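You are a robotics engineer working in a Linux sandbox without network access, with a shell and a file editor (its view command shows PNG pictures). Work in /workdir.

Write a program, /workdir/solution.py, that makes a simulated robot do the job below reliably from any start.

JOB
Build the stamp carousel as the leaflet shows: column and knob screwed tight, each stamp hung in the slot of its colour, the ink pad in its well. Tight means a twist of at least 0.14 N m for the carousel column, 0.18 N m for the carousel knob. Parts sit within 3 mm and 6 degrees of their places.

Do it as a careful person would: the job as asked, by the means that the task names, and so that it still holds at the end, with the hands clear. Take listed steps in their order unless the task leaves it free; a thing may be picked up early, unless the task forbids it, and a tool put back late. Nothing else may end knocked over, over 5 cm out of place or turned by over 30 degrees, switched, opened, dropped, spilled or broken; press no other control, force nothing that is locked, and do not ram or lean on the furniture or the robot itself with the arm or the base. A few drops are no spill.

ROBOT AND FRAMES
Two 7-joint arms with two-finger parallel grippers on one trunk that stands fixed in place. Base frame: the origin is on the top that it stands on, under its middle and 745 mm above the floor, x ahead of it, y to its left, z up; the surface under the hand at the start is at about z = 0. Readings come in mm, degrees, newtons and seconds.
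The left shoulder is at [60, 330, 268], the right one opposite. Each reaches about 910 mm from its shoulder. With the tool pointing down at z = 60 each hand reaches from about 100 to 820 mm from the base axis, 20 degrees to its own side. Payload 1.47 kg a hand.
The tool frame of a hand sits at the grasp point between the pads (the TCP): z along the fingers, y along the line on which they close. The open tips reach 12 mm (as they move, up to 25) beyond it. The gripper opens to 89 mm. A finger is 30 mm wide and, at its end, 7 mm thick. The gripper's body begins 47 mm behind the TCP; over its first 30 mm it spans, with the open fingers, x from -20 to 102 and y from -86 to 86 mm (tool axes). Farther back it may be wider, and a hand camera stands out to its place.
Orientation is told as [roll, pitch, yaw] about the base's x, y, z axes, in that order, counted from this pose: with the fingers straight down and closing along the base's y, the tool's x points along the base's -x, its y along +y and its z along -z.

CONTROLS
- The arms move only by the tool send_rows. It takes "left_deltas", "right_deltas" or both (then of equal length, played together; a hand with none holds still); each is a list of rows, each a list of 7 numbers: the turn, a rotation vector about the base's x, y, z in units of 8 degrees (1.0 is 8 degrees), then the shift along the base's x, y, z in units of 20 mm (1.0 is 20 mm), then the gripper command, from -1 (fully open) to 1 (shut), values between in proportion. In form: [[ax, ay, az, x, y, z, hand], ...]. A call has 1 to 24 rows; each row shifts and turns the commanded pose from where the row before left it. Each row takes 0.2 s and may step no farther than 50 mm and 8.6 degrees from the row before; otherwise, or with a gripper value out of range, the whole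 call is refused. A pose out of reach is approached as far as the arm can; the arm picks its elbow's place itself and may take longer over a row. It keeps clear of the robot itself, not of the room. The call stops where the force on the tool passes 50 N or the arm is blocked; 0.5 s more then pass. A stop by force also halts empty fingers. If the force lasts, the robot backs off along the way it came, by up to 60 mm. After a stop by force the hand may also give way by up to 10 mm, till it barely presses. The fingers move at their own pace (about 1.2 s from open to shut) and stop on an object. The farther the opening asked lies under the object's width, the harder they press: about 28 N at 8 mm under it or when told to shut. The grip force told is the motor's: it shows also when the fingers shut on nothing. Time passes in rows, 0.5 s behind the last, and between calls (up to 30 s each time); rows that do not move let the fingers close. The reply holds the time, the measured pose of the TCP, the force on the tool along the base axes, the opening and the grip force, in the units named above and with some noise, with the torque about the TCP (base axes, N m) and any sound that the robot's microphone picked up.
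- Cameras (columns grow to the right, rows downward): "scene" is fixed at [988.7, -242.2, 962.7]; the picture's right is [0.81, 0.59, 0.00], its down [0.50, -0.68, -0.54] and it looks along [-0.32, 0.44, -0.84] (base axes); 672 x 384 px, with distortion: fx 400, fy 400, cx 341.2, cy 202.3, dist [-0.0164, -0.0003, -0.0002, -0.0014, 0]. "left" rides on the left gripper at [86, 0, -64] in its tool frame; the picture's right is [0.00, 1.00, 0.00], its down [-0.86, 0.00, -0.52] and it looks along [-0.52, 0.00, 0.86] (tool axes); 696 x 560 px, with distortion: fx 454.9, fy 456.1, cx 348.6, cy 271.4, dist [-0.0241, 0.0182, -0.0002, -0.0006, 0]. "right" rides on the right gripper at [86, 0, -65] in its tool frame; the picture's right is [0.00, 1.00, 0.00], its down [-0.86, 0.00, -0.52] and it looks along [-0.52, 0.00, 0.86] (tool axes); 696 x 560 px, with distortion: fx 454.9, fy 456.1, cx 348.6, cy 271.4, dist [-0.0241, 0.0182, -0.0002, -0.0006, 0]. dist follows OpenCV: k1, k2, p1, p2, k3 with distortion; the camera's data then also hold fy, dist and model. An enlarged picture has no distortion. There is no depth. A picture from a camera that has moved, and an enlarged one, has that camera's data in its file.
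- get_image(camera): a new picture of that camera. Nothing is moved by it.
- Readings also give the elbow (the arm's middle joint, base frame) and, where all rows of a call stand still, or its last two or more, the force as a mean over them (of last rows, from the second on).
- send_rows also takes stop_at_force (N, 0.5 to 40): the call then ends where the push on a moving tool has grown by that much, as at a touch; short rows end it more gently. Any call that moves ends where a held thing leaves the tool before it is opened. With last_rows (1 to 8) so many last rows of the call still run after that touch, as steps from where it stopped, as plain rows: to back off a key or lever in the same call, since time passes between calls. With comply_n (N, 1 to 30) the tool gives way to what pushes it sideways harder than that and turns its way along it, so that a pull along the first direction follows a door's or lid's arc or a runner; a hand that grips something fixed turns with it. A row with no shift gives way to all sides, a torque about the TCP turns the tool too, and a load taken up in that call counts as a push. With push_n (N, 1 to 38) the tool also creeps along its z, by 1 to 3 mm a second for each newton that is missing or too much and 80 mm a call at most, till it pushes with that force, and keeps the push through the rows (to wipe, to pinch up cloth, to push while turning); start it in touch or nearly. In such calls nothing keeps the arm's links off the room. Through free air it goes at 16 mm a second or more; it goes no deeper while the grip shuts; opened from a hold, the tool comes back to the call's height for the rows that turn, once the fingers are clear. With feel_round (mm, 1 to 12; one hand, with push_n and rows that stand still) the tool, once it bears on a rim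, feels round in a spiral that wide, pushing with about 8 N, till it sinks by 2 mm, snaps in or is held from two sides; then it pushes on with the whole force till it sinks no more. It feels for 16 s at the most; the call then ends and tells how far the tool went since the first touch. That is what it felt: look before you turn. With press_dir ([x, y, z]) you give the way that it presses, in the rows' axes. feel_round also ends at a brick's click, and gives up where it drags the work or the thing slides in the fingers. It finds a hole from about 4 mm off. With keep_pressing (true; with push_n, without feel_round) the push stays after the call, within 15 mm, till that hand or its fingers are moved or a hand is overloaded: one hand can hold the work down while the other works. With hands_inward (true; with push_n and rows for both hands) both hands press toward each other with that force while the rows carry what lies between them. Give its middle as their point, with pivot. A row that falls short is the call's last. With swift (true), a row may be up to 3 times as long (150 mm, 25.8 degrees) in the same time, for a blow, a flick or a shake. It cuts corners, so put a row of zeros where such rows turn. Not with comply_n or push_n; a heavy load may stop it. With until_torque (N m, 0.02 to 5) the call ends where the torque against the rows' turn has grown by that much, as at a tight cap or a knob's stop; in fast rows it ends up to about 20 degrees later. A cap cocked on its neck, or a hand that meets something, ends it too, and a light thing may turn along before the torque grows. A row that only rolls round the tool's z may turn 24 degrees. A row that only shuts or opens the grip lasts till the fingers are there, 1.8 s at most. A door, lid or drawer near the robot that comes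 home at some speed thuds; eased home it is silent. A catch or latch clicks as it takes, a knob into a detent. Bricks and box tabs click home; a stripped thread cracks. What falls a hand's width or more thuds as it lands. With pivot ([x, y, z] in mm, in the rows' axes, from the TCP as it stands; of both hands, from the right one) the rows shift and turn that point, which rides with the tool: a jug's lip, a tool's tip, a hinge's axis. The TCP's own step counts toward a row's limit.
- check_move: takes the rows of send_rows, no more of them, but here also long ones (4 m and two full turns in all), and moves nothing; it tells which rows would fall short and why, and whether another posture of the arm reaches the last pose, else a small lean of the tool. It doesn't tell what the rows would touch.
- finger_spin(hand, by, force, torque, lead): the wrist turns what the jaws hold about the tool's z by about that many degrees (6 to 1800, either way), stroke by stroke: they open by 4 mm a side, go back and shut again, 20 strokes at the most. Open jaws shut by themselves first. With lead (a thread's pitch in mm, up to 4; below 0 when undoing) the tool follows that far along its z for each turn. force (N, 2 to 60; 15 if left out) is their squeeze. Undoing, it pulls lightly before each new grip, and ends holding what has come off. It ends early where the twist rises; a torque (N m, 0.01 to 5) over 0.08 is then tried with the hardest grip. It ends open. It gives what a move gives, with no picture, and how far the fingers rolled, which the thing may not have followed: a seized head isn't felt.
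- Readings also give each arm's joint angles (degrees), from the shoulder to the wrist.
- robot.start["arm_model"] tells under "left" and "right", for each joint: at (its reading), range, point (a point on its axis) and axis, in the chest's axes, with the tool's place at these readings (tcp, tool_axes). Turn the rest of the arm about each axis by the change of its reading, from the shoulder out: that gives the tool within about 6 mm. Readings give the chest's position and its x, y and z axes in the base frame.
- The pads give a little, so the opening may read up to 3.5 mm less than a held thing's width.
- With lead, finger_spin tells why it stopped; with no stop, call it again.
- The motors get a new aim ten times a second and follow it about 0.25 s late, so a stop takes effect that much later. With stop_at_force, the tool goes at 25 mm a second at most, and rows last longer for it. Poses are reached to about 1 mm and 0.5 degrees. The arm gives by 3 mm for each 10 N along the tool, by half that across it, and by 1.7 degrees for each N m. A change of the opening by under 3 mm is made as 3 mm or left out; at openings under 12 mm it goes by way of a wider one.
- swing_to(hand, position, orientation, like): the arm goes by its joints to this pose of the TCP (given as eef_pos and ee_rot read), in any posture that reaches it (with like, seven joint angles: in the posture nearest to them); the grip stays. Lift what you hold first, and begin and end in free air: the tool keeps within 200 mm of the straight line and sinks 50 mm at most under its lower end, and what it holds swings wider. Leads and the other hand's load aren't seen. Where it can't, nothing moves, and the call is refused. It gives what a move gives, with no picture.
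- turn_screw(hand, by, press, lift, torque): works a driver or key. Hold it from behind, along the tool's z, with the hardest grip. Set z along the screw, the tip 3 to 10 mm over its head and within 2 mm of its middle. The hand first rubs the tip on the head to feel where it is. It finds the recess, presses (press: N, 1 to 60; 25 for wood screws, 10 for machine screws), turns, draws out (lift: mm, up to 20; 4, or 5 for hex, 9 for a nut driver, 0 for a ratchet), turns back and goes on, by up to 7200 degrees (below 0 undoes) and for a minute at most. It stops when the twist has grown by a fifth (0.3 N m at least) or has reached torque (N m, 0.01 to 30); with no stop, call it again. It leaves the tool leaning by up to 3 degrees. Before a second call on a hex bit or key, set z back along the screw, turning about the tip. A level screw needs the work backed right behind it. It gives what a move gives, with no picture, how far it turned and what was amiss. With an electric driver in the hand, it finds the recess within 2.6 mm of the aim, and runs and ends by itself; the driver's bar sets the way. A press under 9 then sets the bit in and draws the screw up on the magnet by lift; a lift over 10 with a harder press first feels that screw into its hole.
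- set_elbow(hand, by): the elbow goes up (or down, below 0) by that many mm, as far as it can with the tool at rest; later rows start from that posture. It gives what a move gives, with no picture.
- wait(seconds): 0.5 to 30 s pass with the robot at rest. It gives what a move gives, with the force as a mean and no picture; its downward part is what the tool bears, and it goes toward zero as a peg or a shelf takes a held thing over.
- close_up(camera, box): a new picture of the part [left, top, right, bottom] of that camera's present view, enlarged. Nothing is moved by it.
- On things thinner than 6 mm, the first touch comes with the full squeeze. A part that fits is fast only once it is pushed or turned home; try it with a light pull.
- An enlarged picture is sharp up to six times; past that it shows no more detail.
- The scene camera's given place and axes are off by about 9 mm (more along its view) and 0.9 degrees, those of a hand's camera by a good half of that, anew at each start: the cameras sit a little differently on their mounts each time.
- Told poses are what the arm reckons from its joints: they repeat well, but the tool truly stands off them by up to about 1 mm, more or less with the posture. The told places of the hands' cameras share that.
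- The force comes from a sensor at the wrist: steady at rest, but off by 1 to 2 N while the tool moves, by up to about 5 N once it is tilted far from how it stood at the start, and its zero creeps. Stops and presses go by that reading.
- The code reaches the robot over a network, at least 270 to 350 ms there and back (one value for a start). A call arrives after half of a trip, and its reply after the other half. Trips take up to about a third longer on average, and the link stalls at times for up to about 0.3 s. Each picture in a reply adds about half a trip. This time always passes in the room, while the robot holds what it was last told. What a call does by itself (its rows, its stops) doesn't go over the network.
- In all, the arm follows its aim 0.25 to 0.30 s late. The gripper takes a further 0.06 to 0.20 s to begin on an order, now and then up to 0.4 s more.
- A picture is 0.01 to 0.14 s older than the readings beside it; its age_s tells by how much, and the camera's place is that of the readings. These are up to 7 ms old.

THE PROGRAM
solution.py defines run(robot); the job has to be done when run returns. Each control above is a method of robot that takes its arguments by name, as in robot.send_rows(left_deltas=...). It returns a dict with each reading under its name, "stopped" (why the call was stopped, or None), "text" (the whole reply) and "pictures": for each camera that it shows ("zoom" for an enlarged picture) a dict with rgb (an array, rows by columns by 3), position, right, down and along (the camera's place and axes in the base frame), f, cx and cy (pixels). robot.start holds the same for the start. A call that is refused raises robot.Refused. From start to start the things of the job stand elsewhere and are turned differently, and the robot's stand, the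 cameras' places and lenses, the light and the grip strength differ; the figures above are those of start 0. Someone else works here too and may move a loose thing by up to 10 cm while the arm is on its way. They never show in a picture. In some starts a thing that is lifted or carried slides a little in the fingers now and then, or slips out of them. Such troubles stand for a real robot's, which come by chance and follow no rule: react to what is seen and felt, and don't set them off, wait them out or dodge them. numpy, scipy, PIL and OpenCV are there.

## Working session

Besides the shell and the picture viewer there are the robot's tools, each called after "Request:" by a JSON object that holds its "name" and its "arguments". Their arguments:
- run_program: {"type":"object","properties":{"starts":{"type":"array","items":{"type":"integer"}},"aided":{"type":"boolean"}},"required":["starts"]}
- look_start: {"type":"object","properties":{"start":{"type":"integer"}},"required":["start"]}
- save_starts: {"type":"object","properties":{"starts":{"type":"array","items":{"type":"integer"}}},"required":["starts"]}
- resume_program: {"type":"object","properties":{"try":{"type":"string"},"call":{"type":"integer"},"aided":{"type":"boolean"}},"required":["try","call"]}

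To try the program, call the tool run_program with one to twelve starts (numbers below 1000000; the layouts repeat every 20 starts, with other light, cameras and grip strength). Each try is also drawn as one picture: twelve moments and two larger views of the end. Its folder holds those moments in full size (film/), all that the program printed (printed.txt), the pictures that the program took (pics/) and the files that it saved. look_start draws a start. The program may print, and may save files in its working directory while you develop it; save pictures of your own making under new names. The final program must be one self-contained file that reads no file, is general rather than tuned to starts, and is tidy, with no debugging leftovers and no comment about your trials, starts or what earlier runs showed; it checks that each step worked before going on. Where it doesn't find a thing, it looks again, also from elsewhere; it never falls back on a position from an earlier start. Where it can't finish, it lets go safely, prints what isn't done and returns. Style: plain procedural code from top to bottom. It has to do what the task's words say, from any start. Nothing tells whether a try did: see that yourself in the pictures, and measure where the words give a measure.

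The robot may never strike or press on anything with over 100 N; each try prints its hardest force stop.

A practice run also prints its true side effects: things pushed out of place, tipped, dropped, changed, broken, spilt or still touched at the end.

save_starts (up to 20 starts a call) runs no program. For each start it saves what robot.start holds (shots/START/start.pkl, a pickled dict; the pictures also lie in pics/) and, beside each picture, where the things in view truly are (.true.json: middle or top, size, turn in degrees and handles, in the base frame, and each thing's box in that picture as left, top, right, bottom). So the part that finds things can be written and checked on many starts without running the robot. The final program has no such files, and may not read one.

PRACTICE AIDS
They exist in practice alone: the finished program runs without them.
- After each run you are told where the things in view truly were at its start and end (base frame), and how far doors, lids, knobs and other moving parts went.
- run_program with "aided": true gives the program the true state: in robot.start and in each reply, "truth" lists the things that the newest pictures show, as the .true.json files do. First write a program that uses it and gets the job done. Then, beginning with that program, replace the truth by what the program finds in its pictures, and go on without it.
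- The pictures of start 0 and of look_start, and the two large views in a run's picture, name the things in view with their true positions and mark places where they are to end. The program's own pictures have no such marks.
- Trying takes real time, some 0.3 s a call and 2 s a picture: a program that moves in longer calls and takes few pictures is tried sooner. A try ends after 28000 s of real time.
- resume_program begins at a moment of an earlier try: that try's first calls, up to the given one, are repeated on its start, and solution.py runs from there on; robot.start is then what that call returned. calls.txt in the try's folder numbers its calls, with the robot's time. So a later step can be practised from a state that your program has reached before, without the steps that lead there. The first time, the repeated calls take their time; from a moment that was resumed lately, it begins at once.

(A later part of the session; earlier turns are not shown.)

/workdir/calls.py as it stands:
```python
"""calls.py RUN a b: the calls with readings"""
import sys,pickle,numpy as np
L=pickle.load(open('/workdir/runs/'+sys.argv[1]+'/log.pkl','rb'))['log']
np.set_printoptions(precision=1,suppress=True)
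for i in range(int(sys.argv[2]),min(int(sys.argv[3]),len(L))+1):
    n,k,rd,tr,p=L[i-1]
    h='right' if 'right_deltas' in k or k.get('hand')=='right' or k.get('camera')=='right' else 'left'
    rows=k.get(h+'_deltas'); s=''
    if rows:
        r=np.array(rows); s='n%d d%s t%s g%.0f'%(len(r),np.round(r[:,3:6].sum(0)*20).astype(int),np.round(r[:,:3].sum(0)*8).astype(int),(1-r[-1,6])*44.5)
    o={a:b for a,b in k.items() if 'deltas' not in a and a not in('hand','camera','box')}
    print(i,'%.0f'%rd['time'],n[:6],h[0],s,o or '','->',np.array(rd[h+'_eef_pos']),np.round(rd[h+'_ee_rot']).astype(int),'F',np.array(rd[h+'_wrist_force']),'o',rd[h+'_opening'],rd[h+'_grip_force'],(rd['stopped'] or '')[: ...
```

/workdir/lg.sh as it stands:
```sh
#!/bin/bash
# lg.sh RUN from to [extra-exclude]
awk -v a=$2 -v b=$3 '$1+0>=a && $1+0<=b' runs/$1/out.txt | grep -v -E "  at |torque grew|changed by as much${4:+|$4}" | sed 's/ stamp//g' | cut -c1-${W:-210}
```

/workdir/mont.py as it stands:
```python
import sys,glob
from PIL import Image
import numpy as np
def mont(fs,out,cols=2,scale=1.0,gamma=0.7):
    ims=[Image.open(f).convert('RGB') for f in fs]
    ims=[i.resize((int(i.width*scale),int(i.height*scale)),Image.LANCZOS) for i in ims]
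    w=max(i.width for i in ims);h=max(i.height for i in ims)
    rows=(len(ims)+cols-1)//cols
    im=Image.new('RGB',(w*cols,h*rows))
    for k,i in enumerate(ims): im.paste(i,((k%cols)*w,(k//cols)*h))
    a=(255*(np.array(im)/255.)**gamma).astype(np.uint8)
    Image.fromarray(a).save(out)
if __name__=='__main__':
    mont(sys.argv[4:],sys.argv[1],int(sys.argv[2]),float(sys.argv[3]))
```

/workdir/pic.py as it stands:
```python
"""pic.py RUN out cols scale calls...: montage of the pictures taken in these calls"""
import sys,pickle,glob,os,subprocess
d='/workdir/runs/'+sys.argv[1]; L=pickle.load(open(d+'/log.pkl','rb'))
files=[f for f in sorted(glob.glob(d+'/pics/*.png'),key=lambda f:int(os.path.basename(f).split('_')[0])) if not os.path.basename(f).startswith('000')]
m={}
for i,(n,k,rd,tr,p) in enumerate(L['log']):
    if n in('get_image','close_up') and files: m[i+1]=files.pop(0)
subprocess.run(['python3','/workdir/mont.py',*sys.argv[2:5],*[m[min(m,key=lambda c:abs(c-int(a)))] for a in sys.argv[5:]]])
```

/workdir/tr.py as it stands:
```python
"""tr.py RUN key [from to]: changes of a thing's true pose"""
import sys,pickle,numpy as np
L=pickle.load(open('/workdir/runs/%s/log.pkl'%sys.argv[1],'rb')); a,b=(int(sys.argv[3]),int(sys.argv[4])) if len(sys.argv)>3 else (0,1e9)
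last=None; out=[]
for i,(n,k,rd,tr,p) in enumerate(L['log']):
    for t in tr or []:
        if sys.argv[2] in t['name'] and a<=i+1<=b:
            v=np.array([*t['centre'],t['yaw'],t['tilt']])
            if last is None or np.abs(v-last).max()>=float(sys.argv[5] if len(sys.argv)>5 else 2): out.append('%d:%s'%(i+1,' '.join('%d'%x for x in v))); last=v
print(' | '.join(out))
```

```bash
cd /workdir && grep -n "TROUBLE" runs/021_start0/out.txt runs/021_start7/out.txt runs/021_start4/out.txt runs/021_start10/out.txt | cut -c1-130; ./lg.sh 021_start0 172 196 "found" | cut -c1-230; ./lg.sh 021_start0 520 609 "found" | cut -c1-230
```

```text
runs/021_start0/out.txt:66:95 237s TROUBLE the column is not screwed down
runs/021_start0/out.txt:130:183 417s TROUBLE the fingers did not get hold of the dish
runs/021_start0/out.txt:258:397 855s TROUBLE stopped in row 11 (left hand): the held thing left the tool; the commanded pose is no
runs/021_start0/out.txt:373:554 1184s TROUBLE the teal stamp is not seen in its place
runs/021_start0/out.txt:385:567 1207s TROUBLE the pad slipped out of the fingers
runs/021_start7/out.txt:254:389 854s TROUBLE stopped in row 13 (left hand): the held thing left the tool; the commanded pose is no
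runs/021_start7/out.txt:302:454 980s TROUBLE stopped in row 15 (left hand): the held thing left the tool; the commanded pose is no
runs/021_start7/out.txt:322:476 1026s TROUBLE the fingers did not get hold of the pad
runs/021_start7/out.txt:378:513 1121s TROUBLE the pad is nowhere to be seen
runs/021_start7/out.txt:418:541 1198s TROUBLE the pad is nowhere to be seen
runs/021_start7/out.txt:454:567 1273s TROUBLE the pad is nowhere to be seen
runs/021_start7/out.txt:467:578 1303s TROUBLE the hands cannot get at the pad
runs/021_start7/out.txt:526:606 1374s TROUBLE the pad is nowhere to be seen
runs/021_start7/out.txt:558:629 1430s TROUBLE the hands cannot get at the pad
runs/021_start7/out.txt:588:651 1482s TROUBLE the hands cannot get at the pad
runs/021_start7/out.txt:619:674 1534s TROUBLE the hands cannot get at the pad
runs/021_start7/out.txt:660:701 1602s TROUBLE the pad is nowhere to be seen
runs/021_start7/out.txt:691:723 1657s TROUBLE the hands cannot get at the pad
runs/021_start4/out.txt:64:97 254s TROUBLE the column is not screwed down
runs/021_start4/out.txt:75:121 306s TROUBLE the column is not screwed down
runs/021_start4/out.txt:86:145 358s TROUBLE the column is not screwed down
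runs/021_start4/out.txt:198:292 664s TROUBLE the knob slipped out of the fingers
runs/021_start4/out.txt:224:316 722s TROUBLE the knob slipped out of the fingers
runs/021_start10/out.txt:85:121 293s TROUBLE the base is not where it was
runs/021_start10/out.txt:138:148 380s TROUBLE the wheel is not seen in the fingers
runs/021_start10/out.txt:395:539 1168s TROUBLE the hands cannot get at the green stamp
runs/021_start10/out.txt:401:545 1180s TROUBLE the hands cannot get at the green stamp
runs/021_start10/out.txt:407:551 1193s TROUBLE the hands cannot get at the green stamp
runs/021_start10/out.txt:413:557 1207s TROUBLE the hands cannot get at the green stamp
runs/021_start10/out.txt:419:563 1220s TROUBLE the hands cannot get at the green stamp
runs/021_start10/out.txt:432:578 1252s TROUBLE the fingers did not get hold of the green stamp
175 401s in place? <sleeve [497.3 189.0 105.8] t0.6>-79 y13.5> 1.00 0.46 1.89 [0.4 -0.2 1.8] E[0.3 -0.0 1.8] t0 y-101.0
175 401s plan dish direct left [0 14 58 4] 12 3.39 [607.3 -118.3 36.7] [135.03 [-8.7 -8.4 0.0]]
178 405s seen <dish [610.9 -121.5 9.9] t0.2>-85 y-10.6> 0.95 was <dish [609.8 -121.0 11.2] t0.3>68 y-7.1> E[0.9 -0.5 1.9] t0 y68.0
181 413s missed 0.00 True 0.00
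183 417s TROUBLE the fingers did not get hold of the dish
185 421s plan dish direct left [0 14 58 4] 12 4.21 [607.2 -121.6 35.4] [179.98 [0.2 -12.0 0.0]]
187 424s doubt <dish [610.9 -121.5 9.9] t0.2>-85 y-10.6> [<dish [611.9 -120.2 9.9] t0.3>19 y-10.6> 0.00] E[-34.1 -67.5 1.9] t0 y79.0
187 424s plan dish direct left [0 14 58 4] 12 3.27 [642.7 -54.7 35.0] [179.90 [0.9 -11.9 0.0]]
190 428s seen <dish [646.1 -54.6 9.9] t0.2>10 y2.5> 0.96 was <dish [646.4 -54.4 9.4] t0.9>-83 y2.5> E[1.1 -0.6 1.9] t0 y79.0
193 436s gripped dish 0.00 56.80 27.50
522 1120s held <teal [33.2 -0.0 51.0] t132.5>179 y168.3> 0.67 was <teal [32.4 -0.5 53.2] t131.4>-180 y169.0> E[1.5 -2.2 -0.6] t1 y-50.0
524 1125s touch 14.10 <teal [552.3 604.3 7.9] t0.3>-147 y127.6> [-0.4 0.0 0.3]
527 1130s plan teal direct left [38 59 22 7.50] 0 0.00 [552.0 604.1 73.9] [-150.00 [0.2 -0.3 0.0]]
530 1135s seen <teal [551.8 606.5 7.4] t0.1>-139 y127.7> 1.05 was <teal [552.3 604.3 7.9] t0.3>-147 y127.6> E[0.7 0.4 -0.6] t0 y-50.0
533 1142s gripped teal 0.00 21.60 27.90
537 1150s held <teal [-0.1 -0.6 66.0] t179.2>138 y-97.5> 0.76 was <teal [0.1 -0.3 66.4] t179.8>132 y-97.5> E[-0.3 -0.6 -0.3] t1 y-155.0
537 1150s wheel <wheel [496.4 188.5 76.0] t0.3>158 y14.0> 1.00 E[0.3 -0.4 -0.0] t0 y14.0
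539 1152s held <teal [-0.1 -0.1 65.9] t179.1>103 y-97.5> 0.72 was <teal [-0.1 -0.6 66.0] t179.2>138 y-97.5> E[0.0 -0.8 -0.1] t1 y-156.0
539 1152s wheel <wheel [496.2 188.4 76.0] t0.4>143 y13.9> 1.00 E[0.2 -0.5 -0.0] t0 y14.0
542 1160s slid 0.00 <teal [483.9 244.8 53.8] t0.1>-69 y21.5> <teal [482.3 244.7 42.7] t0.0>0 y103.9>
543 1162s hung 0.00 <teal [484.0 244.6 42.4] t0.1>-119 y21.5> <teal [482.3 244.7 42.7] t0.0>0 y103.9> [0.4 0.1 3.0]
547 1167s in place? <teal [482.3 244.4 43.2] t1.3>-48 y103.9> 0.30 0.44 0.60 [-0.0 -0.3 0.5] E[-2.2 -1.1 0.2] t0 y-158.0
549 1172s in place? <teal [482.5 245.5 43.3] t0.8>132 y103.7> 0.31 0.61 1.00 [0.1 0.8 0.6] E[-2.8 0.8 0.3] t0 y-158.0
551 1176s in place? <teal [485.6 245.6 42.0] t2.7>-156 y103.9> 0.40 0.59 3.45 [3.3 0.9 -0.7] E[-0.7 0.0 -1.0] t0 y-158.0
554 1184s in place? <teal [483.0 244.7 42.3] t1.2>49 y103.9> 0.43 0.48 0.78 [0.7 -0.0 -0.4] E[-1.6 0.2 -0.7] t0 y-158.0
554 1184s TROUBLE the teal is not seen in its place
558 1190s slots <wheel [497.3 189.2 76.0] t0.1>135 y10.9> 0.95 0.46 E[1.2 0.2 0.0] t0 y11.0
560 1193s in place? <teal [486.1 245.6 43.6] t0.8>-28 y100.9> 0.97 0.70 0.88 [-0.2 -0.5 0.7] E[1.4 0.4 0.6] t0 y-158.0
560 1193s plan pad relay left [10 20 51 3] 0 4.03 [417.6 579.9 45.0] [159.31 [0.7 -0.0 0.0]]
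563 1197s seen <pad [417.9 579.3 9.1] t0.2>-43 y-110.5> 1.22 was <pad [417.6 580.3 10.2] t0.7>-92 y-110.7> E[0.9 0.2 1.1] t0 y-111.0
566 1205s gripped pad 0.00 51.20 27.50
567 1207s    >> send_rows stopped in row 3 (left hand): the held thing left the tool; the commanded pose is now the measured one
567 1207s TROUBLE the pad slipped out of the fingers
571 1215s plan pad relay left [10 20 51 3] 0 3.09 [417.8 576.8 38.7] [159.76 [0.1 -0.6 0.0]]
574 1221s seen <pad [421.7 576.2 7.2] t9.4>156 y-110.1> 0.80 was <pad [418.2 576.9 3.9] t0.6>-171 y-110.2> E[4.2 -1.1 -0.9] t0 y-110.0
577 1229s gripped pad 0.00 51.20 27.80
579 1232s rest <pad [622.0 498.0 0.0] t0.0>-10 y-70.0> 4.83 [-160.00 [-0.0 -0.1 0.0]]
581 1236s held <pad [-1.9 0.7 35.8] t178.5>-14 y89.1> 0.66 was <pad [-0.5 0.1 35.2] t179.9>30 y90.0> E[2.8 0.4 -0.5] t7 y-70.0
584 1242s touch 18.20 <pad [621.7 498.2 11.6] t0.4>60 y-69.1> [-1.1 -0.3 1.5]
587 1247s plan pad direct left [10 20 77 3] 0 0.84 [621.8 498.3 40.3] [110.93 [-0.4 0.2 0.0]]
590 1251s seen <pad [618.6 497.4 9.0] t0.2>-177 y-70.2> 1.22 was <pad [621.7 498.2 11.6] t0.4>60 y-69.1> E[0.5 -0.6 1.0] t0 y-70.0
593 1259s gripped pad 0.00 76.80 27.90
597 1266s held <pad [0.6 0.3 29.0] t179.3>26 y0.2> 0.94 was <pad [-0.1 -0.3 29.3] t179.6>85 y0.2> E[1.5 -0.7 1.5] t0 y13.0
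598 1266s base <base [540.9 199.5 0.0] t0.0>-144 y13.7> 0.89 [-0.2 0.3 0.0]
600 1272s lowered 6.05 1.55 [-0.3 0.0 0.9] E[1.3 -0.4 1.5] t0 y14.0
604 1276s in place? <pad [628.9 199.9 13.3] t0.1>-128 y13.8> 1.00 0.96 1.52 [0.7 -0.3 1.3] E[0.9 -0.1 1.3] t0 y14.0
606 1279s slots <wheel [497.1 189.0 76.0] t0.1>150 y10.8> 0.94 0.46 E[1.1 0.0 0.0] t0 y11.0
608 1281s in place? <teal [486.2 245.9 42.5] t0.3>-131 y100.8> 0.89 0.48 0.43 [0.0 -0.1 -0.4] E[1.1 0.8 -0.5] t0 y-158.0
608 1281s in place? <blue [449.7 220.8 43.1] t0.9>-22 y145.8> 0.98 0.33 0.95 [0.5 -0.8 0.2] E[0.1 -0.3 0.1] t0 y-135.0
608 1281s in place? <pink [464.7 140.5 43.2] t0.3>-17 y-124.2> 0.89 0.72 0.58 [0.2 -0.5 0.2] E[0.8 -0.5 0.2] t0 y22.0
608 1281s in place? <red [507.8 132.4 44.0] t0.9>27 y-79.2> 0.92 0.73 1.06 [-0.2 0.4 1.0] E[1.2 -0.3 1.0] t0 y-62.0
608 1281s in place? <orange [546.1 157.0 44.6] t0.2>-73 y-34.2> 0.83 0.85 1.90 [1.0 0.5 1.5] E[1.1 -0.1 1.6] t0 y-89.0
608 1281s in place? <pad [629.0 200.6 12.2] t0.4>-23 y13.8> 0.79 0.77 0.87 [0.8 0.3 0.2] E[1.1 0.6 0.2] t0 y14.0
608 1281s in place? <purple [440.4 178.4 43.0] t0.4>-24 y-169.2> 0.79 0.41 0.39 [0.2 0.3 0.0] E[0.6 0.3 -0.0] t0 y-133.0
608 1281s in place? <yellow [553.5 198.7 44.8] t0.6>31 y10.6> 0.76 0.82 2.18 [-0.6 -1.2 1.7] E[1.8 -0.2 1.8] t0 y-62.0
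608 1281s in place? <green [529.5 238.8 43.9] t0.7>-52 y55.8> 0.96 0.68 1.98 [-0.1 1.8 0.9] E[0.7 0.5 0.9] t0 y55.0
609 1285s real 1462.77 cpu 68.88
```

```bash
cd /workdir && ./lg.sh 021_start7 440 520 "not found|doubt <(red|orange|yellow|green|teal|blue|purple|pink)" | cut -c1-230; python3 tr.py 021_start7 "pad tin" 430 724 2 | head -20; python3 pic.py 021_start7 v/a.png 3 0.7 459 461 471 472 482 578
```

```text
443 958s in place? <red [525.4 325.5 43.6] t0.6>133 y138.2> 1.00 0.58 3.29 [3.2 0.3 0.8] E[0.2 -0.2 0.6] t0 y177.0
445 962s in place? <red [523.7 326.5 42.8] t0.7>-15 y138.4> 0.97 0.73 1.95 [1.4 1.3 -0.0] E[-0.9 0.4 -0.2] t0 y177.0
445 962s found <red [523.7 326.5 42.8] t0.7>-15 y138.4> 1.00 E[-0.9 0.4 -0.2] t0 y177.0
445 962s plan pad direct left [10 20 77 3] 0 2.99 [444.7 484.3 38.2] [-101.36 [0.0 -0.6 0.0]]
448 966s seen <pad [444.5 483.7 8.2] t0.2>-49 y-101.2> 1.23 was <pad [445.0 484.4 9.6] t0.6>-177 y-101.4> E[-0.5 -0.3 0.2] t0 y-101.0
448 966s found <pad [444.5 483.7 8.2] t0.2>-49 y-101.2> 1.00 E[-0.5 -0.3 0.2] t0 y-101.0
451 974s gripped pad 0.00 76.80 25.90
454 980s    >> send_rows heard: thud | stopped in row 15 (left hand): the held thing left the tool; the commanded pose is now the measured one
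454 980s TROUBLE stopped in row 15 (left hand): the held thing left the tool; the commanded pose is now the measured one
458 986s doubt <pad [451.8 380.1 0.5] t0.7>-101 y-179.5> [<pad [452.8 380.9 -0.4] t1.3>-113 y170.1> 0.06] E[-9.2 -33.1 -5.5] t172 y-129.0
458 986s found <pad [459.8 414.5 12.4] t13.3>40 y-126.9> 0.58 E[0.6 3.0 6.2] t172 y-129.0
458 986s plan pad direct left [10 20 77 3] -20 4.17 [467.4 422.3 38.5] [-126.74 [-24.6 22.1 0.0]]
461 990s seen <pad [465.0 428.3 19.9] t19.7>-4 y-138.5> 0.29 was <pad [459.8 414.5 12.4] t13.3>40 y-126.9> E[7.4 15.1 13.3] t172 y-129.0
467 1004s found <pad [462.4 417.4 3.9] t4.0>-29 y-127.9> 0.59 E[2.0 4.1 -2.1] t172 y-129.0
467 1004s plan pad relay left [10 20 51 3] 0 3.54 [464.5 416.3 38.6] [-37.87 [1.9 3.5 -0.0]]
471 1014s seen <pad [452.0 427.0 28.5] t8.8>-74 y-129.0> 0.59 was <pad [462.4 417.4 3.9] t4.0>-29 y-127.9> E[-8.5 12.5 22.3] t172 y-129.0
471 1014s found <pad [452.0 427.0 28.5] t8.8>-74 y-129.0> 1.00 E[-8.5 12.5 22.3] t172 y-129.0
474 1022s missed 0.00 True 0.00
476 1026s TROUBLE the fingers did not get hold of the pad
478 1030s plan pad direct left [10 20 77 3] -30 3.46 [457.5 428.3 55.6] [-126.78 [-15.4 20.8 0.0]]
480 1034s doubt <pad [452.0 427.0 28.5] t8.8>-74 y-129.0> [<pad [451.5 426.7 30.2] t8.9>-72 y-121.5> 0.07] E[-8.5 12.5 22.3] t172 y-129.0
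481 1034s seen <pad [452.2 429.9 29.4] t8.5>-52 y-115.8> 0.08 was <pad [452.0 427.0 28.5] t8.8>-74 y-129.0> E[-7.9 15.8 23.3] t172 y-129.0
485 1045s doubt <pad [452.0 427.0 28.5] t8.8>-74 y-129.0> [<pad [458.7 416.4 50.5] t9.9>-88 y-129.1> 0.34] E[-8.5 12.5 22.3] t172 y-129.0
487 1049s found <pad [462.4 417.8 3.8] t3.7>-50 y-128.1> 0.57 E[1.8 4.4 -2.2] t172 y-129.0
487 1049s plan pad relay left [10 20 51 3] 15 5.59 [459.8 419.3 38.3] [141.85 [-6.4 -9.5 0.0]]
489 1054s doubt <pad [462.4 417.8 3.8] t3.7>-50 y-128.1> [<pad [463.5 420.4 2.7] t3.6>-130 y-128.5> 0.34] E[1.8 4.4 -2.2] t172 y-129.0
490 1054s seen <pad [464.6 420.5 5.1] t6.8>-95 y-128.8> 0.33 was <pad [462.4 417.8 3.8] t3.7>-50 y-128.1> E[3.5 6.4 -1.0] t172 y-129.0
492 1061s doubt <pad [462.4 417.8 3.8] t3.7>-50 y-128.1> [<pad [463.7 420.5 8.8] t12.7>-45 y-130.7> 0.33] E[1.8 4.4 -2.2] t172 y-129.0
513 1121s TROUBLE the pad is nowhere to be seen
518 1132s doubt <pad [462.4 417.8 3.8] t3.7>-50 y-128.1> [<pad [464.6 420.1 5.3] t7.9>-76 y-129.0> 0.33] E[1.8 4.4 -2.2] t172 y-129.0
520 1138s doubt <pad [462.4 417.8 3.8] t3.7>-50 y-128.1> [<pad [462.9 418.9 4.2] t2.8>36 y-124.9> 0.34] E[1.8 4.4 -2.2] t172 y-129.0
430:445 484 18 -101 0 | 452:445 484 47 -101 0 | 453:445 484 93 -101 0 | 454:461 414 17 -129 175 | 455:461 413 16 -129 172
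```

View /workdir/v/a.png

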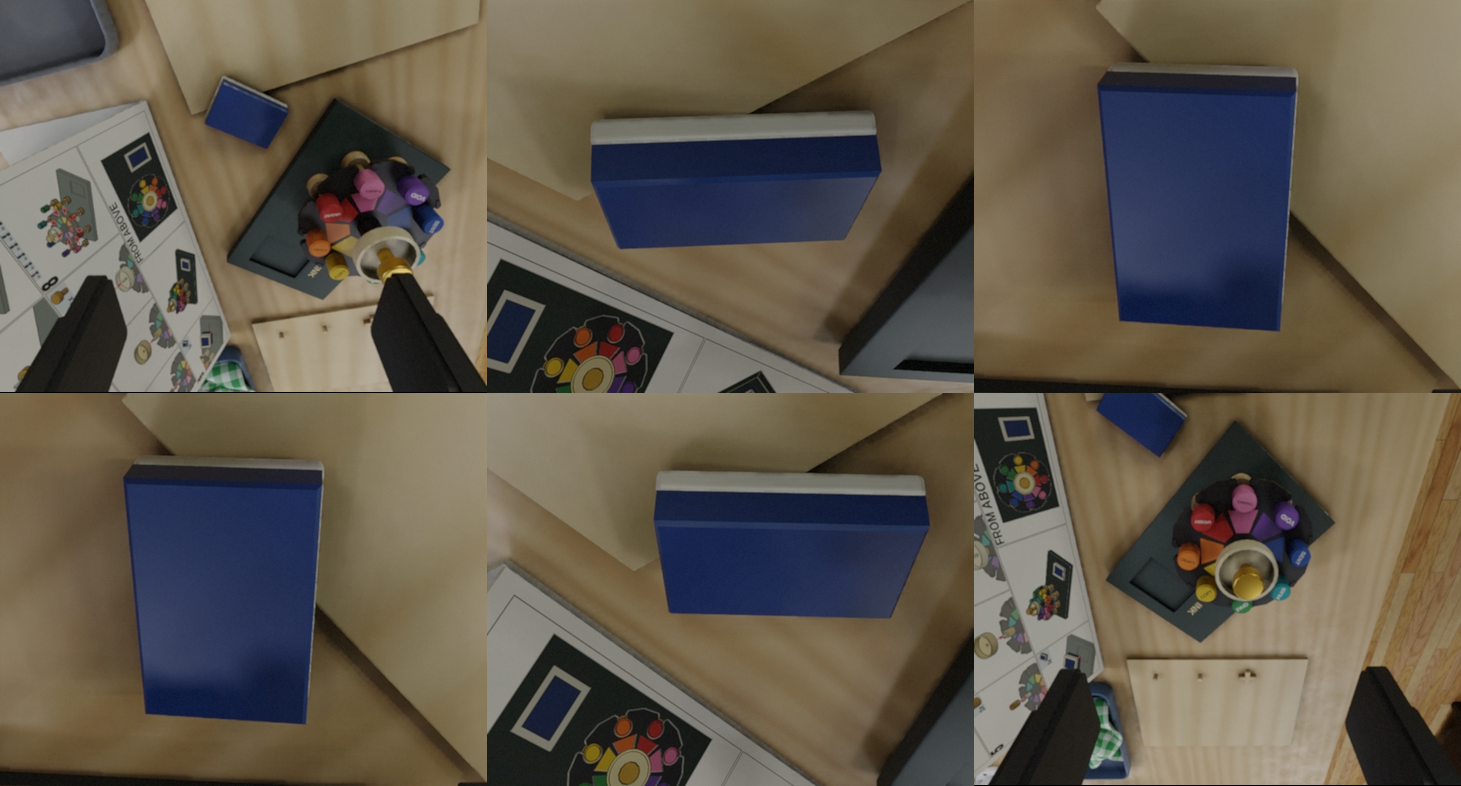

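```bash
cd /workdir && ./lg.sh 021_start4 283 375 "found|stroke" | cut -c1-200; python3 tr.py 021_start4 "knob" 280 375 2; python3 calls.py 021_start4 288 293 | grep -v "get_im\|close_";python3 calls.py 021_start4 313 317 | grep -v "get_im\|close_"
```

```text
283 642s seen <knob [531.7 -27.0 15.8] t70.5>100 y130.6> 0.88 was <knob [526.2 -21.9 10.7] t0.3>-84 y-112.1> E[0.2 0.9 1.2] t71 y125.0
283 642s plan knob relay right [20 31 27.40 8.50] -25 1.81 [526.5 3.5 39.7] [-80.37 [-24.6 -4.2 0.0]]
287 653s seen <knob [531.9 -29.4 15.6] t73.8>101 y137.9> 1.16 was <knob [531.7 -27.0 15.8] t70.5>100 y130.6> E[-0.0 -1.3 0.1] t71 y125.0
290 661s gripped knob 0.00 27.50 26.10
292 664s    >> send_rows stopped in row 3 (right hand): the held thing left the tool; the commanded pose is now the measured one
292 664s TROUBLE the knob slipped out of the fingers
295 669s    >> set_elbow right hand out of reach, approached as far as the arm can: row 1
298 678s plan knob relay right [20 31 27.40 8.50] 55 4.77 [558.2 -362.2 34.7] [83.58 [-54.7 6.2 0.0]]
301 689s doubt <knob [553.9 -400.9 20.1] t89.0>84 y42.1> [<knob [557.8 -404.9 20.8] t101.5>90 y-82.7> 0.11] E[24.7 -372.0 -1.6] t94 y-164.0
302 689s seen <knob [555.3 -405.0 20.8] t102.3>91 y-86.5> 0.15 was <knob [553.9 -400.9 20.1] t89.0>84 y42.1> E[23.9 -376.4 -4.6] t94 y-164.0
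303 692s    >> set_elbow right hand out of reach, approached as far as the arm can: row 1
306 700s doubt <knob [553.9 -400.9 20.1] t89.0>84 y42.1> [<knob [552.2 -404.7 23.0] t109.4>91 y-107.3> 0.12] E[24.7 -372.0 -1.6] t94 y-164.0
308 706s doubt <knob [553.9 -400.9 20.1] t89.0>84 y42.1> [<knob [556.5 -407.6 16.4] t68.0>90 y70.1> 0.14] E[24.7 -372.0 -1.6] t94 y-164.0
308 706s plan knob relay right [20 31 27.40 8.50] -35 1.95 [528.2 -8.0 36.1] [101.21 [34.3 6.8 -0.0]]
311 712s seen <knob [526.8 13.8 16.1] t68.0>-79 y-78.1> 0.87 was <knob [521.5 25.8 15.7] t79.5>-79 y-86.8> E[-1.5 12.2 0.1] t94 y-164.0
314 719s gripped knob 0.00 27.50 25.70
316 722s    >> send_rows stopped in row 3 (right hand): the held thing left the tool; the commanded pose is now the measured one
316 722s TROUBLE the knob slipped out of the fingers
321 734s doubt <knob [526.6 14.4 6.1] t68.0>-79 y-78.1> [<knob [523.9 13.1 9.4] t79.1>-80 y-77.0> 0.30] E[-3.7 23.8 -7.9] t70 y154.0
321 734s plan knob relay left [20 31 27.40 8.50] 45 3.30 [529.9 -4.2 36.5] [97.79 [-44.6 -6.1 0.0]]
325 743s seen <knob [535.0 -38.3 14.5] t70.6>97 y99.8> 1.07 was <knob [534.7 -39.6 13.7] t72.0>98 y100.8> E[0.1 0.6 -0.1] t70 y154.0
328 751s gripped knob 0.00 27.50 25.50
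330 754s rest <knob [484.0 -24.0 0.0] t0.0>-160 y-159.1> 3.92 [-160.00 [-8.7 24.0 0.0]]
333 761s held <knob [10.8 -0.0 38.4] t152.9>179 y178.0> 0.75 was <knob [9.1 -0.4 40.9] t154.4>-180 y179.0> E[2.7 1.4 2.7] t0 y-132.0
336 768s touch 17.50 <knob [484.0 -23.9 10.3] t0.5>-103 y-158.3> [-0.5 0.0 0.7]
339 772s plan knob direct left [20 31 27.40 8.50] 0 0.02 [483.9 -24.3 52.2] [105.00 [0.5 -0.1 0.0]]
342 777s seen <knob [481.2 -24.3 7.7] t0.2>154 y-159.5> 1.11 was <knob [484.0 -23.9 10.3] t0.5>-103 y-158.3> E[0.2 0.7 -0.3] t0 y-132.0
345 784s gripped knob 0.00 27.90 26.00
349 792s held <knob [0.2 -0.1 40.8] t179.1>-151 y84.5> 0.90 was <knob [-0.2 0.1 41.8] t179.7>-79 y84.5> E[-0.4 0.6 0.1] t0 y-70.0
349 792s column <column [596.5 272.5 18.0] t0.0>125 y-92.8> 0.83 [-0.2 0.1 0.0]
351 797s lowered 5.02 0.52 [-0.6 -0.2 0.3] E[-0.4 0.6 0.5] t0 y-70.0
355 801s in place? <knob [597.0 272.4 130.2] t1.7>157 y-92.8> 0.97 0.95 0.49 [0.5 -0.1 5.2] E[-0.4 0.6 -0.8] t0 y-70.0
280:529 -13 20 125 71 | 291:529 -13 50 125 71 | 292:531 -13 22 -164 94 | 315:532 -13 52 -164 94 | 316:533 -24 20 154 70 | 329:533 -24 49 154 70 | 330:532 -24 94 154 70 | 331:485 -23 98 -132 0 | 334:482 -25 48 -132 2 | 335:481 -25 24 -132 1 | 346:481 -25 54 -132 0 | 347:481 -25 100 -132 0 | 348:597 271 174 -70 0 | 351:597 272 147 -70 0 | 360:597 272 146 9 0 | 364:597 272 145 89 0 | 368:597 272 145 169 0 | 372:597 272 144 -111 0
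288 656 send_r r n3 d[  1 -22 -42] t[0 0 1] g41  -> [522.   19.8  79. ] [  0 -25 -79] F [ 0.  -0.7  0. ] o 41.6 0.0 
289 659 send_r r n12 d[  4 -19 -41] t[0 0 0] g41 {'stop_at_force': 5.0} -> [525.9   0.9  38.5] [  0 -25 -79] F [ 0.4 -0.4  0.7] o 41.6 0.0 
290 661 send_r r n1 d[0 0 0] t[0 0 0] g0  -> [525.7   0.7  38.5] [  0 -25 -79] F [-0.1 -0.3  0.8] o 27.5 26.1 
291 662 send_r r n3 d[ 0  0 30] t[0 0 0] g0  -> [526.2   0.6  68.5] [  0 -25 -79] F [-0.2  0.3 -0.3] o 27.5 26.0 
292 664 send_r r n3 d[ 0  0 45] t[0 0 0] g0  -> [525.6   0.8 113.3] [  0 -25 -79] F [-0.1 -0.3  0.4] o 0.0 8.5 stopped in row 3 (right hand): the held 
293 665 send_r r n1 d[0 0 0] t[0 0 0] g0  -> [525.6   0.7 113.3] [  0 -25 -79] F [-0.1 -0.1  0. ] o 0.0 19.5 
313 717 send_r r n12 d[ -5  25 -37] t[0 0 0] g41 {'stop_at_force': 5.0} -> [533.2 -19.7  39.5] [  0 -35 101] F [ 1.1  0.4 -0.6] o 40.7 0.1 
314 719 send_r r n1 d[0 0 0] t[0 0 0] g0  -> [533.  -19.7  39.8] [  0 -35 101] F [1.  0.2 0. ] o 27.5 25.7 
315 720 send_r r n3 d[ 0  0 30] t[0 0 0] g0  -> [532.4 -20.1  69.8] [  0 -35 101] F [ 1.1  0.3 -1.4] o 27.5 25.5 
316 722 send_r r n3 d[ 0  0 45] t[0 0 0] g0  -> [532.7 -19.1 114.3] [  0 -35 101] F [ 0.9  0.2 -0.2] o 0.0 9.0 stopped in row 3 (right hand): the held 
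317 723 send_r r n1 d[0 0 0] t[0 0 0] g0  -> [532.8 -19.1 114.4] [  0 -35 101] F [ 1.   0.3 -0.2] o 0.0 16.0 
```

```bash
cd /workdir && ./lg.sh 021_start10 532 660 "  found|in place\? <(red|ora|yel|tea|blu|pur|pin|pad)|wheel <|slots" | grep -v "found <[^g]" | cut -c1-200;  python3 tr.py 021_start10 "green off" 530 685 2
```

```text
537 1160s not found [[green [<green [323.6 -167.5 15.1] t50.4>63 y56.2> 0.26]]]
537 1160s not found [[green [<green [323.6 -167.5 15.1] t50.4>63 y56.2> 0.26]]]
539 1168s found <green [373.3 483.3 14.5] t93.6>-173 y24.9> 0.65 E[-1.4 -0.1 -0.4] t94 y-81.0
539 1168s TROUBLE the hands cannot get at the green
545 1180s found <green [373.7 483.7 18.2] t92.3>-174 y-14.0> 0.66 E[-1.1 0.5 4.0] t94 y-81.0
545 1180s TROUBLE the hands cannot get at the green
551 1193s found <green [374.0 483.7 17.6] t93.6>-173 y70.2> 0.68 E[-0.8 0.3 2.7] t94 y-81.0
551 1193s TROUBLE the hands cannot get at the green
557 1207s found <green [373.9 483.8 17.6] t93.3>-173 y11.5> 0.66 E[-0.8 0.1 2.8] t94 y-81.0
557 1207s TROUBLE the hands cannot get at the green
563 1220s found <green [373.8 482.5 23.5] t94.9>-171 y-46.5> 0.55 E[-0.7 -1.9 7.9] t94 y-81.0
563 1220s TROUBLE the hands cannot get at the green
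569 1234s found <green [374.2 480.8 20.8] t93.4>-171 y3.4> 0.55 E[-0.4 -3.7 6.0] t94 y-81.0
569 1234s plan green relay left [3 13 27.80 5] 35 19.56 [382.8 482.1 36.3] [8.64 [-5.3 34.6 0.0]]
572 1241s seen <green [374.9 483.9 15.7] t93.6>-173 y73.1> 0.75 was <green [374.2 480.8 20.8] t93.4>-171 y3.4> E[0.2 0.2 0.8] t94 y-81.0
572 1241s found <green [374.9 483.9 15.7] t93.6>-173 y73.1> 1.00 E[0.2 0.2 0.8] t94 y-81.0
576 1250s missed 6.09 False 41.80
578 1252s TROUBLE the fingers did not get hold of the green
578 1252s plan pad relay left [10 20 51 3] 0 2.33 [504.7 689.5 40.4] [-79.42 [-10.0 -2.0 0.0]]
581 1260s seen <pad [506.1 684.1 7.0] t9.4>87 y-170.1> 1.23 was <pad [505.9 683.4 6.1] t10.2>101 y-169.4> E[-0.8 -0.2 0.8] t9 y-170.0
584 1268s gripped pad 0.00 50.80 22.80
586 1271s rest <pad [594.0 526.0 0.0] t0.0>-125 y110.2> 5.10 [-160.00 [-0.1 0.1 0.0]]
588 1276s held <pad [-0.7 0.1 34.4] t179.6>-46 y-90.0> 0.99 was <pad [-0.5 -1.0 34.9] t179.8>145 y-90.2> E[-0.7 0.0 0.4] t1 y110.0
590 1281s touch 15.90 <pad [594.1 526.1 9.5] t0.4>77 y109.7> [-0.1 0.5 0.0]
593 1285s plan pad direct left [10 20 77 3] 0 0.48 [594.1 526.2 38.2] [-70.26 [-0.4 0.1 0.0]]
596 1289s seen <pad [594.5 526.0 8.3] t0.4>-1 y109.9> 1.22 was <pad [594.1 526.1 9.5] t0.4>77 y109.7> E[-0.4 -0.0 0.3] t0 y110.0
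599 1298s gripped pad 0.00 76.70 22.90
604 1313s held <pad [-0.1 0.5 29.9] t179.5>-32 y-0.0> 0.93 was <pad [0.1 -0.6 30.7] t179.9>-120 y0.0> E[-0.8 0.3 0.5] t0 y179.0
605 1313s base <base [588.0 253.0 0.0] t0.0>-72 y179.0> 0.76 [-0.3 0.6 0.0]
607 1318s lowered 5.71 1.21 [-0.3 0.7 0.3] E[-0.9 0.6 1.2] t0 y179.0
616 1332s plan green relay left [3 13 27.80 5] 35 22.14 [383.5 485.0 31.3] [7.15 [-4.4 34.7 0.0]]
620 1342s seen <green [374.8 484.0 15.2] t93.5>-173 y76.5> 0.96 was <green [374.9 483.9 15.7] t93.6>-173 y73.1> E[0.1 0.5 0.4] t94 y-81.0
620 1342s found <green [374.8 484.0 15.2] t93.5>-173 y76.5> 1.00 E[0.1 0.5 0.4] t94 y-81.0
624 1350s gripped green 0.00 27.40 22.90
626 1353s rest <green [485.9 549.3 13.8] t90.0>100 y9.9> 20.73 [-80.00 [37.8 6.7 -0.0]]
629 1361s held <green [-1.2 0.9 18.6] t52.7>-1 y163.5> 0.87 was <green [-1.0 -0.3 18.5] t51.6>0 y164.8> E[0.1 -0.2 -0.3] t90 y-169.0
631 1366s touch 14.90 <green [487.0 548.9 22.0] t90.4>100 y7.6> [-1.4 -0.9 1.3]
634 1370s plan green relay left [38 59 22 7.50] -35 1.91 [477.1 606.3 38.4] [-80.25 [-34.5 -5.9 0.0]]
637 1376s seen <green [486.1 549.3 23.1] t94.2>100 y-13.0> 1.07 was <green [487.0 548.9 22.0] t90.4>100 y7.6> E[0.0 -1.2 -0.1] t94 y-168.0
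637 1376s found <green [486.1 549.3 23.1] t94.2>100 y-13.0> 1.00 E[0.0 -1.2 -0.1] t94 y-168.0
640 1383s gripped green 0.00 21.60 23.30
642 1386s rest <green [450.2 612.7 13.8] t90.0>-80 y-170.2> 18.09 [100.00 [30.3 5.3 -0.0]]
645 1395s held <green [-39.7 -0.2 45.2] t120.9>1 y19.1> 0.92 was <green [-40.1 -0.7 46.0] t120.8>0 y18.7> E[-1.1 0.9 -0.0] t90 y9.0
647 1401s touch 15.30 <green [451.3 612.6 21.6] t89.9>-81 y-169.7> [-1.1 -0.4 0.4]
650 1405s plan green relay left [38 59 22 7.50] 45 3.31 [461.3 553.0 37.4] [-80.50 [44.4 7.4 -0.0]]
654 1414s seen <green [451.2 610.5 22.3] t93.8>-80 y169.2> 0.98 was <green [451.3 612.6 21.6] t89.9>-81 y-169.7> E[-0.8 -0.0 -0.7] t94 y12.0
654 1414s found <green [451.2 610.5 22.3] t93.8>-80 y169.2> 1.00 E[-0.8 -0.0 -0.7] t94 y12.0
657 1421s gripped green 0.00 21.60 22.80
659 1424s rest <green [466.0 600.0 0.0] t0.0>-79 y-89.8> 5.35 [-80.00 [-47.8 -8.9 0.0]]
530:345 480 13 -81 94 | 625:345 480 43 -80 94 | 626:345 480 87 -80 94 | 627:482 580 163 -169 90 | 628:481 580 96 -169 90 | 630:481 580 48 -169 91 | 631:482 579 21 -169 92 | 632:481 580 21 -168 94 | 641:482 580 51 -168 94 | 642:482 579 97 -168 94 | 643:454 581 131 52 64 | 644:457 582 96 9 90 | 646:457 582 47 9 90 | 647:457 583 22 11 92 | 648:457 581 21 12 94 | 658:457 581 51 13 94 | 659:457 581 95 13 94 | 660:466 600 113 -24 0 | 662:467 598 64 -24 2 | 663:467 599 38 -24 2 | 664:467 600 38 -24 0 | 673:467 600 67 -24 0 | 674:467 600 113 -24 0 | 675:563 185 139 -41 0 | 677:564 186 141 -41 1 | 678:564 186 85 -41 1 | 679:593 213 86 -41 1 | 680:594 213 74 -41 1
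```

```bash
cd /workdir && python3 pic.py 021_start10 v/a.png 3 0.7 539 571 619 && cat dev/off.py dev/t15.py snap.py
```

```text
"""Offline helpers: replay pictures of a run into views."""
import sys, pickle, glob, os, json, numpy as np, cv2
sys.path.insert(0, '/workdir/dev')
import lib
from lib import *
from PIL import Image
class FakeRobot:
    start = {'time': 0}
    class Refused(Exception): pass
begin(FakeRobot)
def load_run(d, only=None):
    L = pickle.load(open(d + '/log.pkl', 'rb'))
    state.update(gain={}, mount={'left': np.zeros(6), 'right': np.zeros(6)}, truth={}, log=[])
    views = []; T = {}
    files = [f for f in sorted(glob.glob(d + '/pics/*.png'), key=lambda f: int(os.path.basename(f).split('_')[0])) if not os.path.basename(f).startswith('000')]
    for i, (name, k, rd, tr, pics) in enumerate(L['log']):
        if tr: 
            for t in tr: T.setdefault(t['name'], t)
        if name in ('get_image', 'close_up'):
            for c, p in pics.items():
                f = files.pop(0); assert f.endswith(c + '.png'), (f, c)
                if only is not None and (i + 1) not in only and k['camera'] in state['gain']: continue
                state['readings'] = rd
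                v = make_view(k['camera'], dict(p, rgb=np.array(Image.open(f).convert('RGB'))))
                v['n'] = i + 1; v['zoom'] = c == 'zoom'; v['truth'] = {t['name']: t for t in tr or []}
                views.append(v)
    return L, views, T
KIND = {'carousel base': 'base', 'column': 'column', 'ring': 'ring', 'wheel': 'wheel', 'sleeve': 'sleeve', 'dish': 'dish', 'knob': 'knob', 'office': 'stamp', 'pad tin': 'pad'}
def short(name):
    k = next(v for a, v in KIND.items() if a in name)
    return name.split()[0] + ' stamp' if k == 'stamp' else k
def true_thing(t):
    k = next(v for a, v in KIND.items() if a in t['name'])
    R = turn(UP * t['yaw'])
    if t['tilt'] > 150: R = turn([180, 0, 0])
    return new_thing(short(t['name']), np.array(t['centre']) - R[:, 2] * t['size'][2] / 2, R)
def draw(view, ths, crop=None, scale=1.0, blockers=()):
    im = np.clip(view['rgb'], 0, 255).astype(np.uint8)
    im = (255 * (im / 255.) ** 0.8).astype(np.uint8)
    o = np.zeros(2)
    if crop is not None:
        c = project(view, crop[0]); r = crop[1] / pixel_size(view, crop[0]); scale = crop[2] / (2 * r); o = c - r
        M = np.array([[scale, 0, -o[0] * scale], [0, scale, -o[1] * scale]]); im = cv2.warpAffine(im, M, (crop[2], crop[2]), flags=cv2.INTER_CUBIC)
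    elif scale != 1:
        M = np.array([[scale, 0, 0], [0, scale, 0.]]); im = cv2.warpAffine(im, M, (int(im.shape[1] * scale), int(im.shape[0] * scale)), flags=cv2.INTER_CUBIC)
    for th in ths:
        p, d = visible_edges(th, view, 1.5, blockers); p = th['pos'] + p @ th['rot'].T
        for q in (project(view, p) - o) * scale:
            if 0 <= q[0] < im.shape[1] - 1 and 0 <= q[1] < im.shape[0] - 1: im[int(round(q[1])), int(round(q[0]))] = (0, 255, 255)
    return im
def sheet(ims, f, cols=4):
    h = max(i.shape[0] for i in ims); w = max(i.shape[1] for i in ims); rows = (len(ims) + cols - 1) // cols
    S = np.zeros((rows * h, cols * w, 3), np.uint8)
    for k, i in enumerate(ims): S[k // cols * h:k // cols * h + i.shape[0], k % cols * w:k % cols * w + i.shape[1]] = i
    Image.fromarray(S).save(f)
F = lib._fmt

LAY = pickle.load(open('/workdir/dev/layouts.pkl', 'rb'))
NAMES = ['base', 'wheel', 'pad'] + [c + ' stamp' for c in COLOURS] + ['knob', 'ring', 'sleeve', 'dish', 'column']
def err(th, t):
    c = th['pos'] + th['rot'][:, 2] * t['size'][2] / 2 if th['kind'] != 'stamp' else on_axis(th, 30)
    if th['kind'] == 'base': c = on_axis(th, 16)
    return c - t['centre'], tilt_of(th) - t['tilt']
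MOUNT = pickle.load(open('/workdir/dev/mount008.pkl', 'rb'))
def wide(s):
    f = '/tmp/w%d.pkl' % s
    if not os.path.exists(f):
        L, V, T = load_run('/workdir/runs/008_start%d' % s); V = [v for v in V if not v['zoom']]
        for v in V: v['rgb'] = v['rgb'].astype(np.float16)
        pickle.dump(V, open(f, 'wb'))
    V = pickle.load(open(f, 'rb'))
    for v in V: v['rgb'] = v['rgb'].astype(np.float32)
    state['mount'] = MOUNT[s]; things.clear()
    return V
def u8(x): return (255 * (np.clip(x, 0, 255) / 255.) ** 0.8).astype(np.uint8)
from off import *
import time
state['verbose']=0
for s in map(int,sys.argv[1:]):
    T,G=pickle.load(open('/workdir/dev/found%d.pkl'%s,'rb')); begin(FakeRobot); things.update(T); state['ground']=G
    out=[]
    for n in list(STACK)+sorted(STAMPS,key=ease_of)+['pad']:
        t0=time.time(); line=n[:4]+':'
        for k in range(4):
            g=plan_fetch(things[n],IMPOSSIBLE if k else 8.0)
            if g: line+=' D%d(%.1f+%.1f)'%(g['lean'],g['cost'],plan_placing(g['held'],place_of(n),obstacles_for(n))[1]); break
            g=plan_relay(things[n])
            if not g: line+=' FAIL'; break
            r=plan_rest(g['held'],things[n]['pos'],obstacles([n])); line+=' %s h%d l%d(%.1f)->%s t%d(%.1f)'%(g['hand'][0],HOLDS[things[n]['kind']].index(g['hold']),g['lean'],g['cost'],r['spot'][:2].astype(int),tilt_of(r['thing']),r['cost'])
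            th=r['thing']; things[n]=new_thing(n,th['pos']+UP*8,th['rot'])
        things[n]=place_of(n); state['placed'].add(n)
        if 'D0(0' not in line[:11] and 'D0(1' not in line[:11] and 'D0(2' not in line[:11]: out.append(line+(' [%.0fs]'%(time.time()-t0) if time.time()-t0>4 else ''))
    print(s,' | '.join(out),flush=True)
import sys,pickle,base64,zlib,numpy as np
L=pickle.load(open('/workdir/runs/%s/log.pkl'%sys.argv[1],'rb')); n=int(sys.argv[2])
a,b=pickle.loads(L['snaps'][n]); g=[x[::2,::2].astype(np.float16) for x in np.moveaxis(L['ground'],-1,0)]
print('SNAP=%r'%base64.b64encode(zlib.compress(pickle.dumps((a,b,g)))).decode())
```

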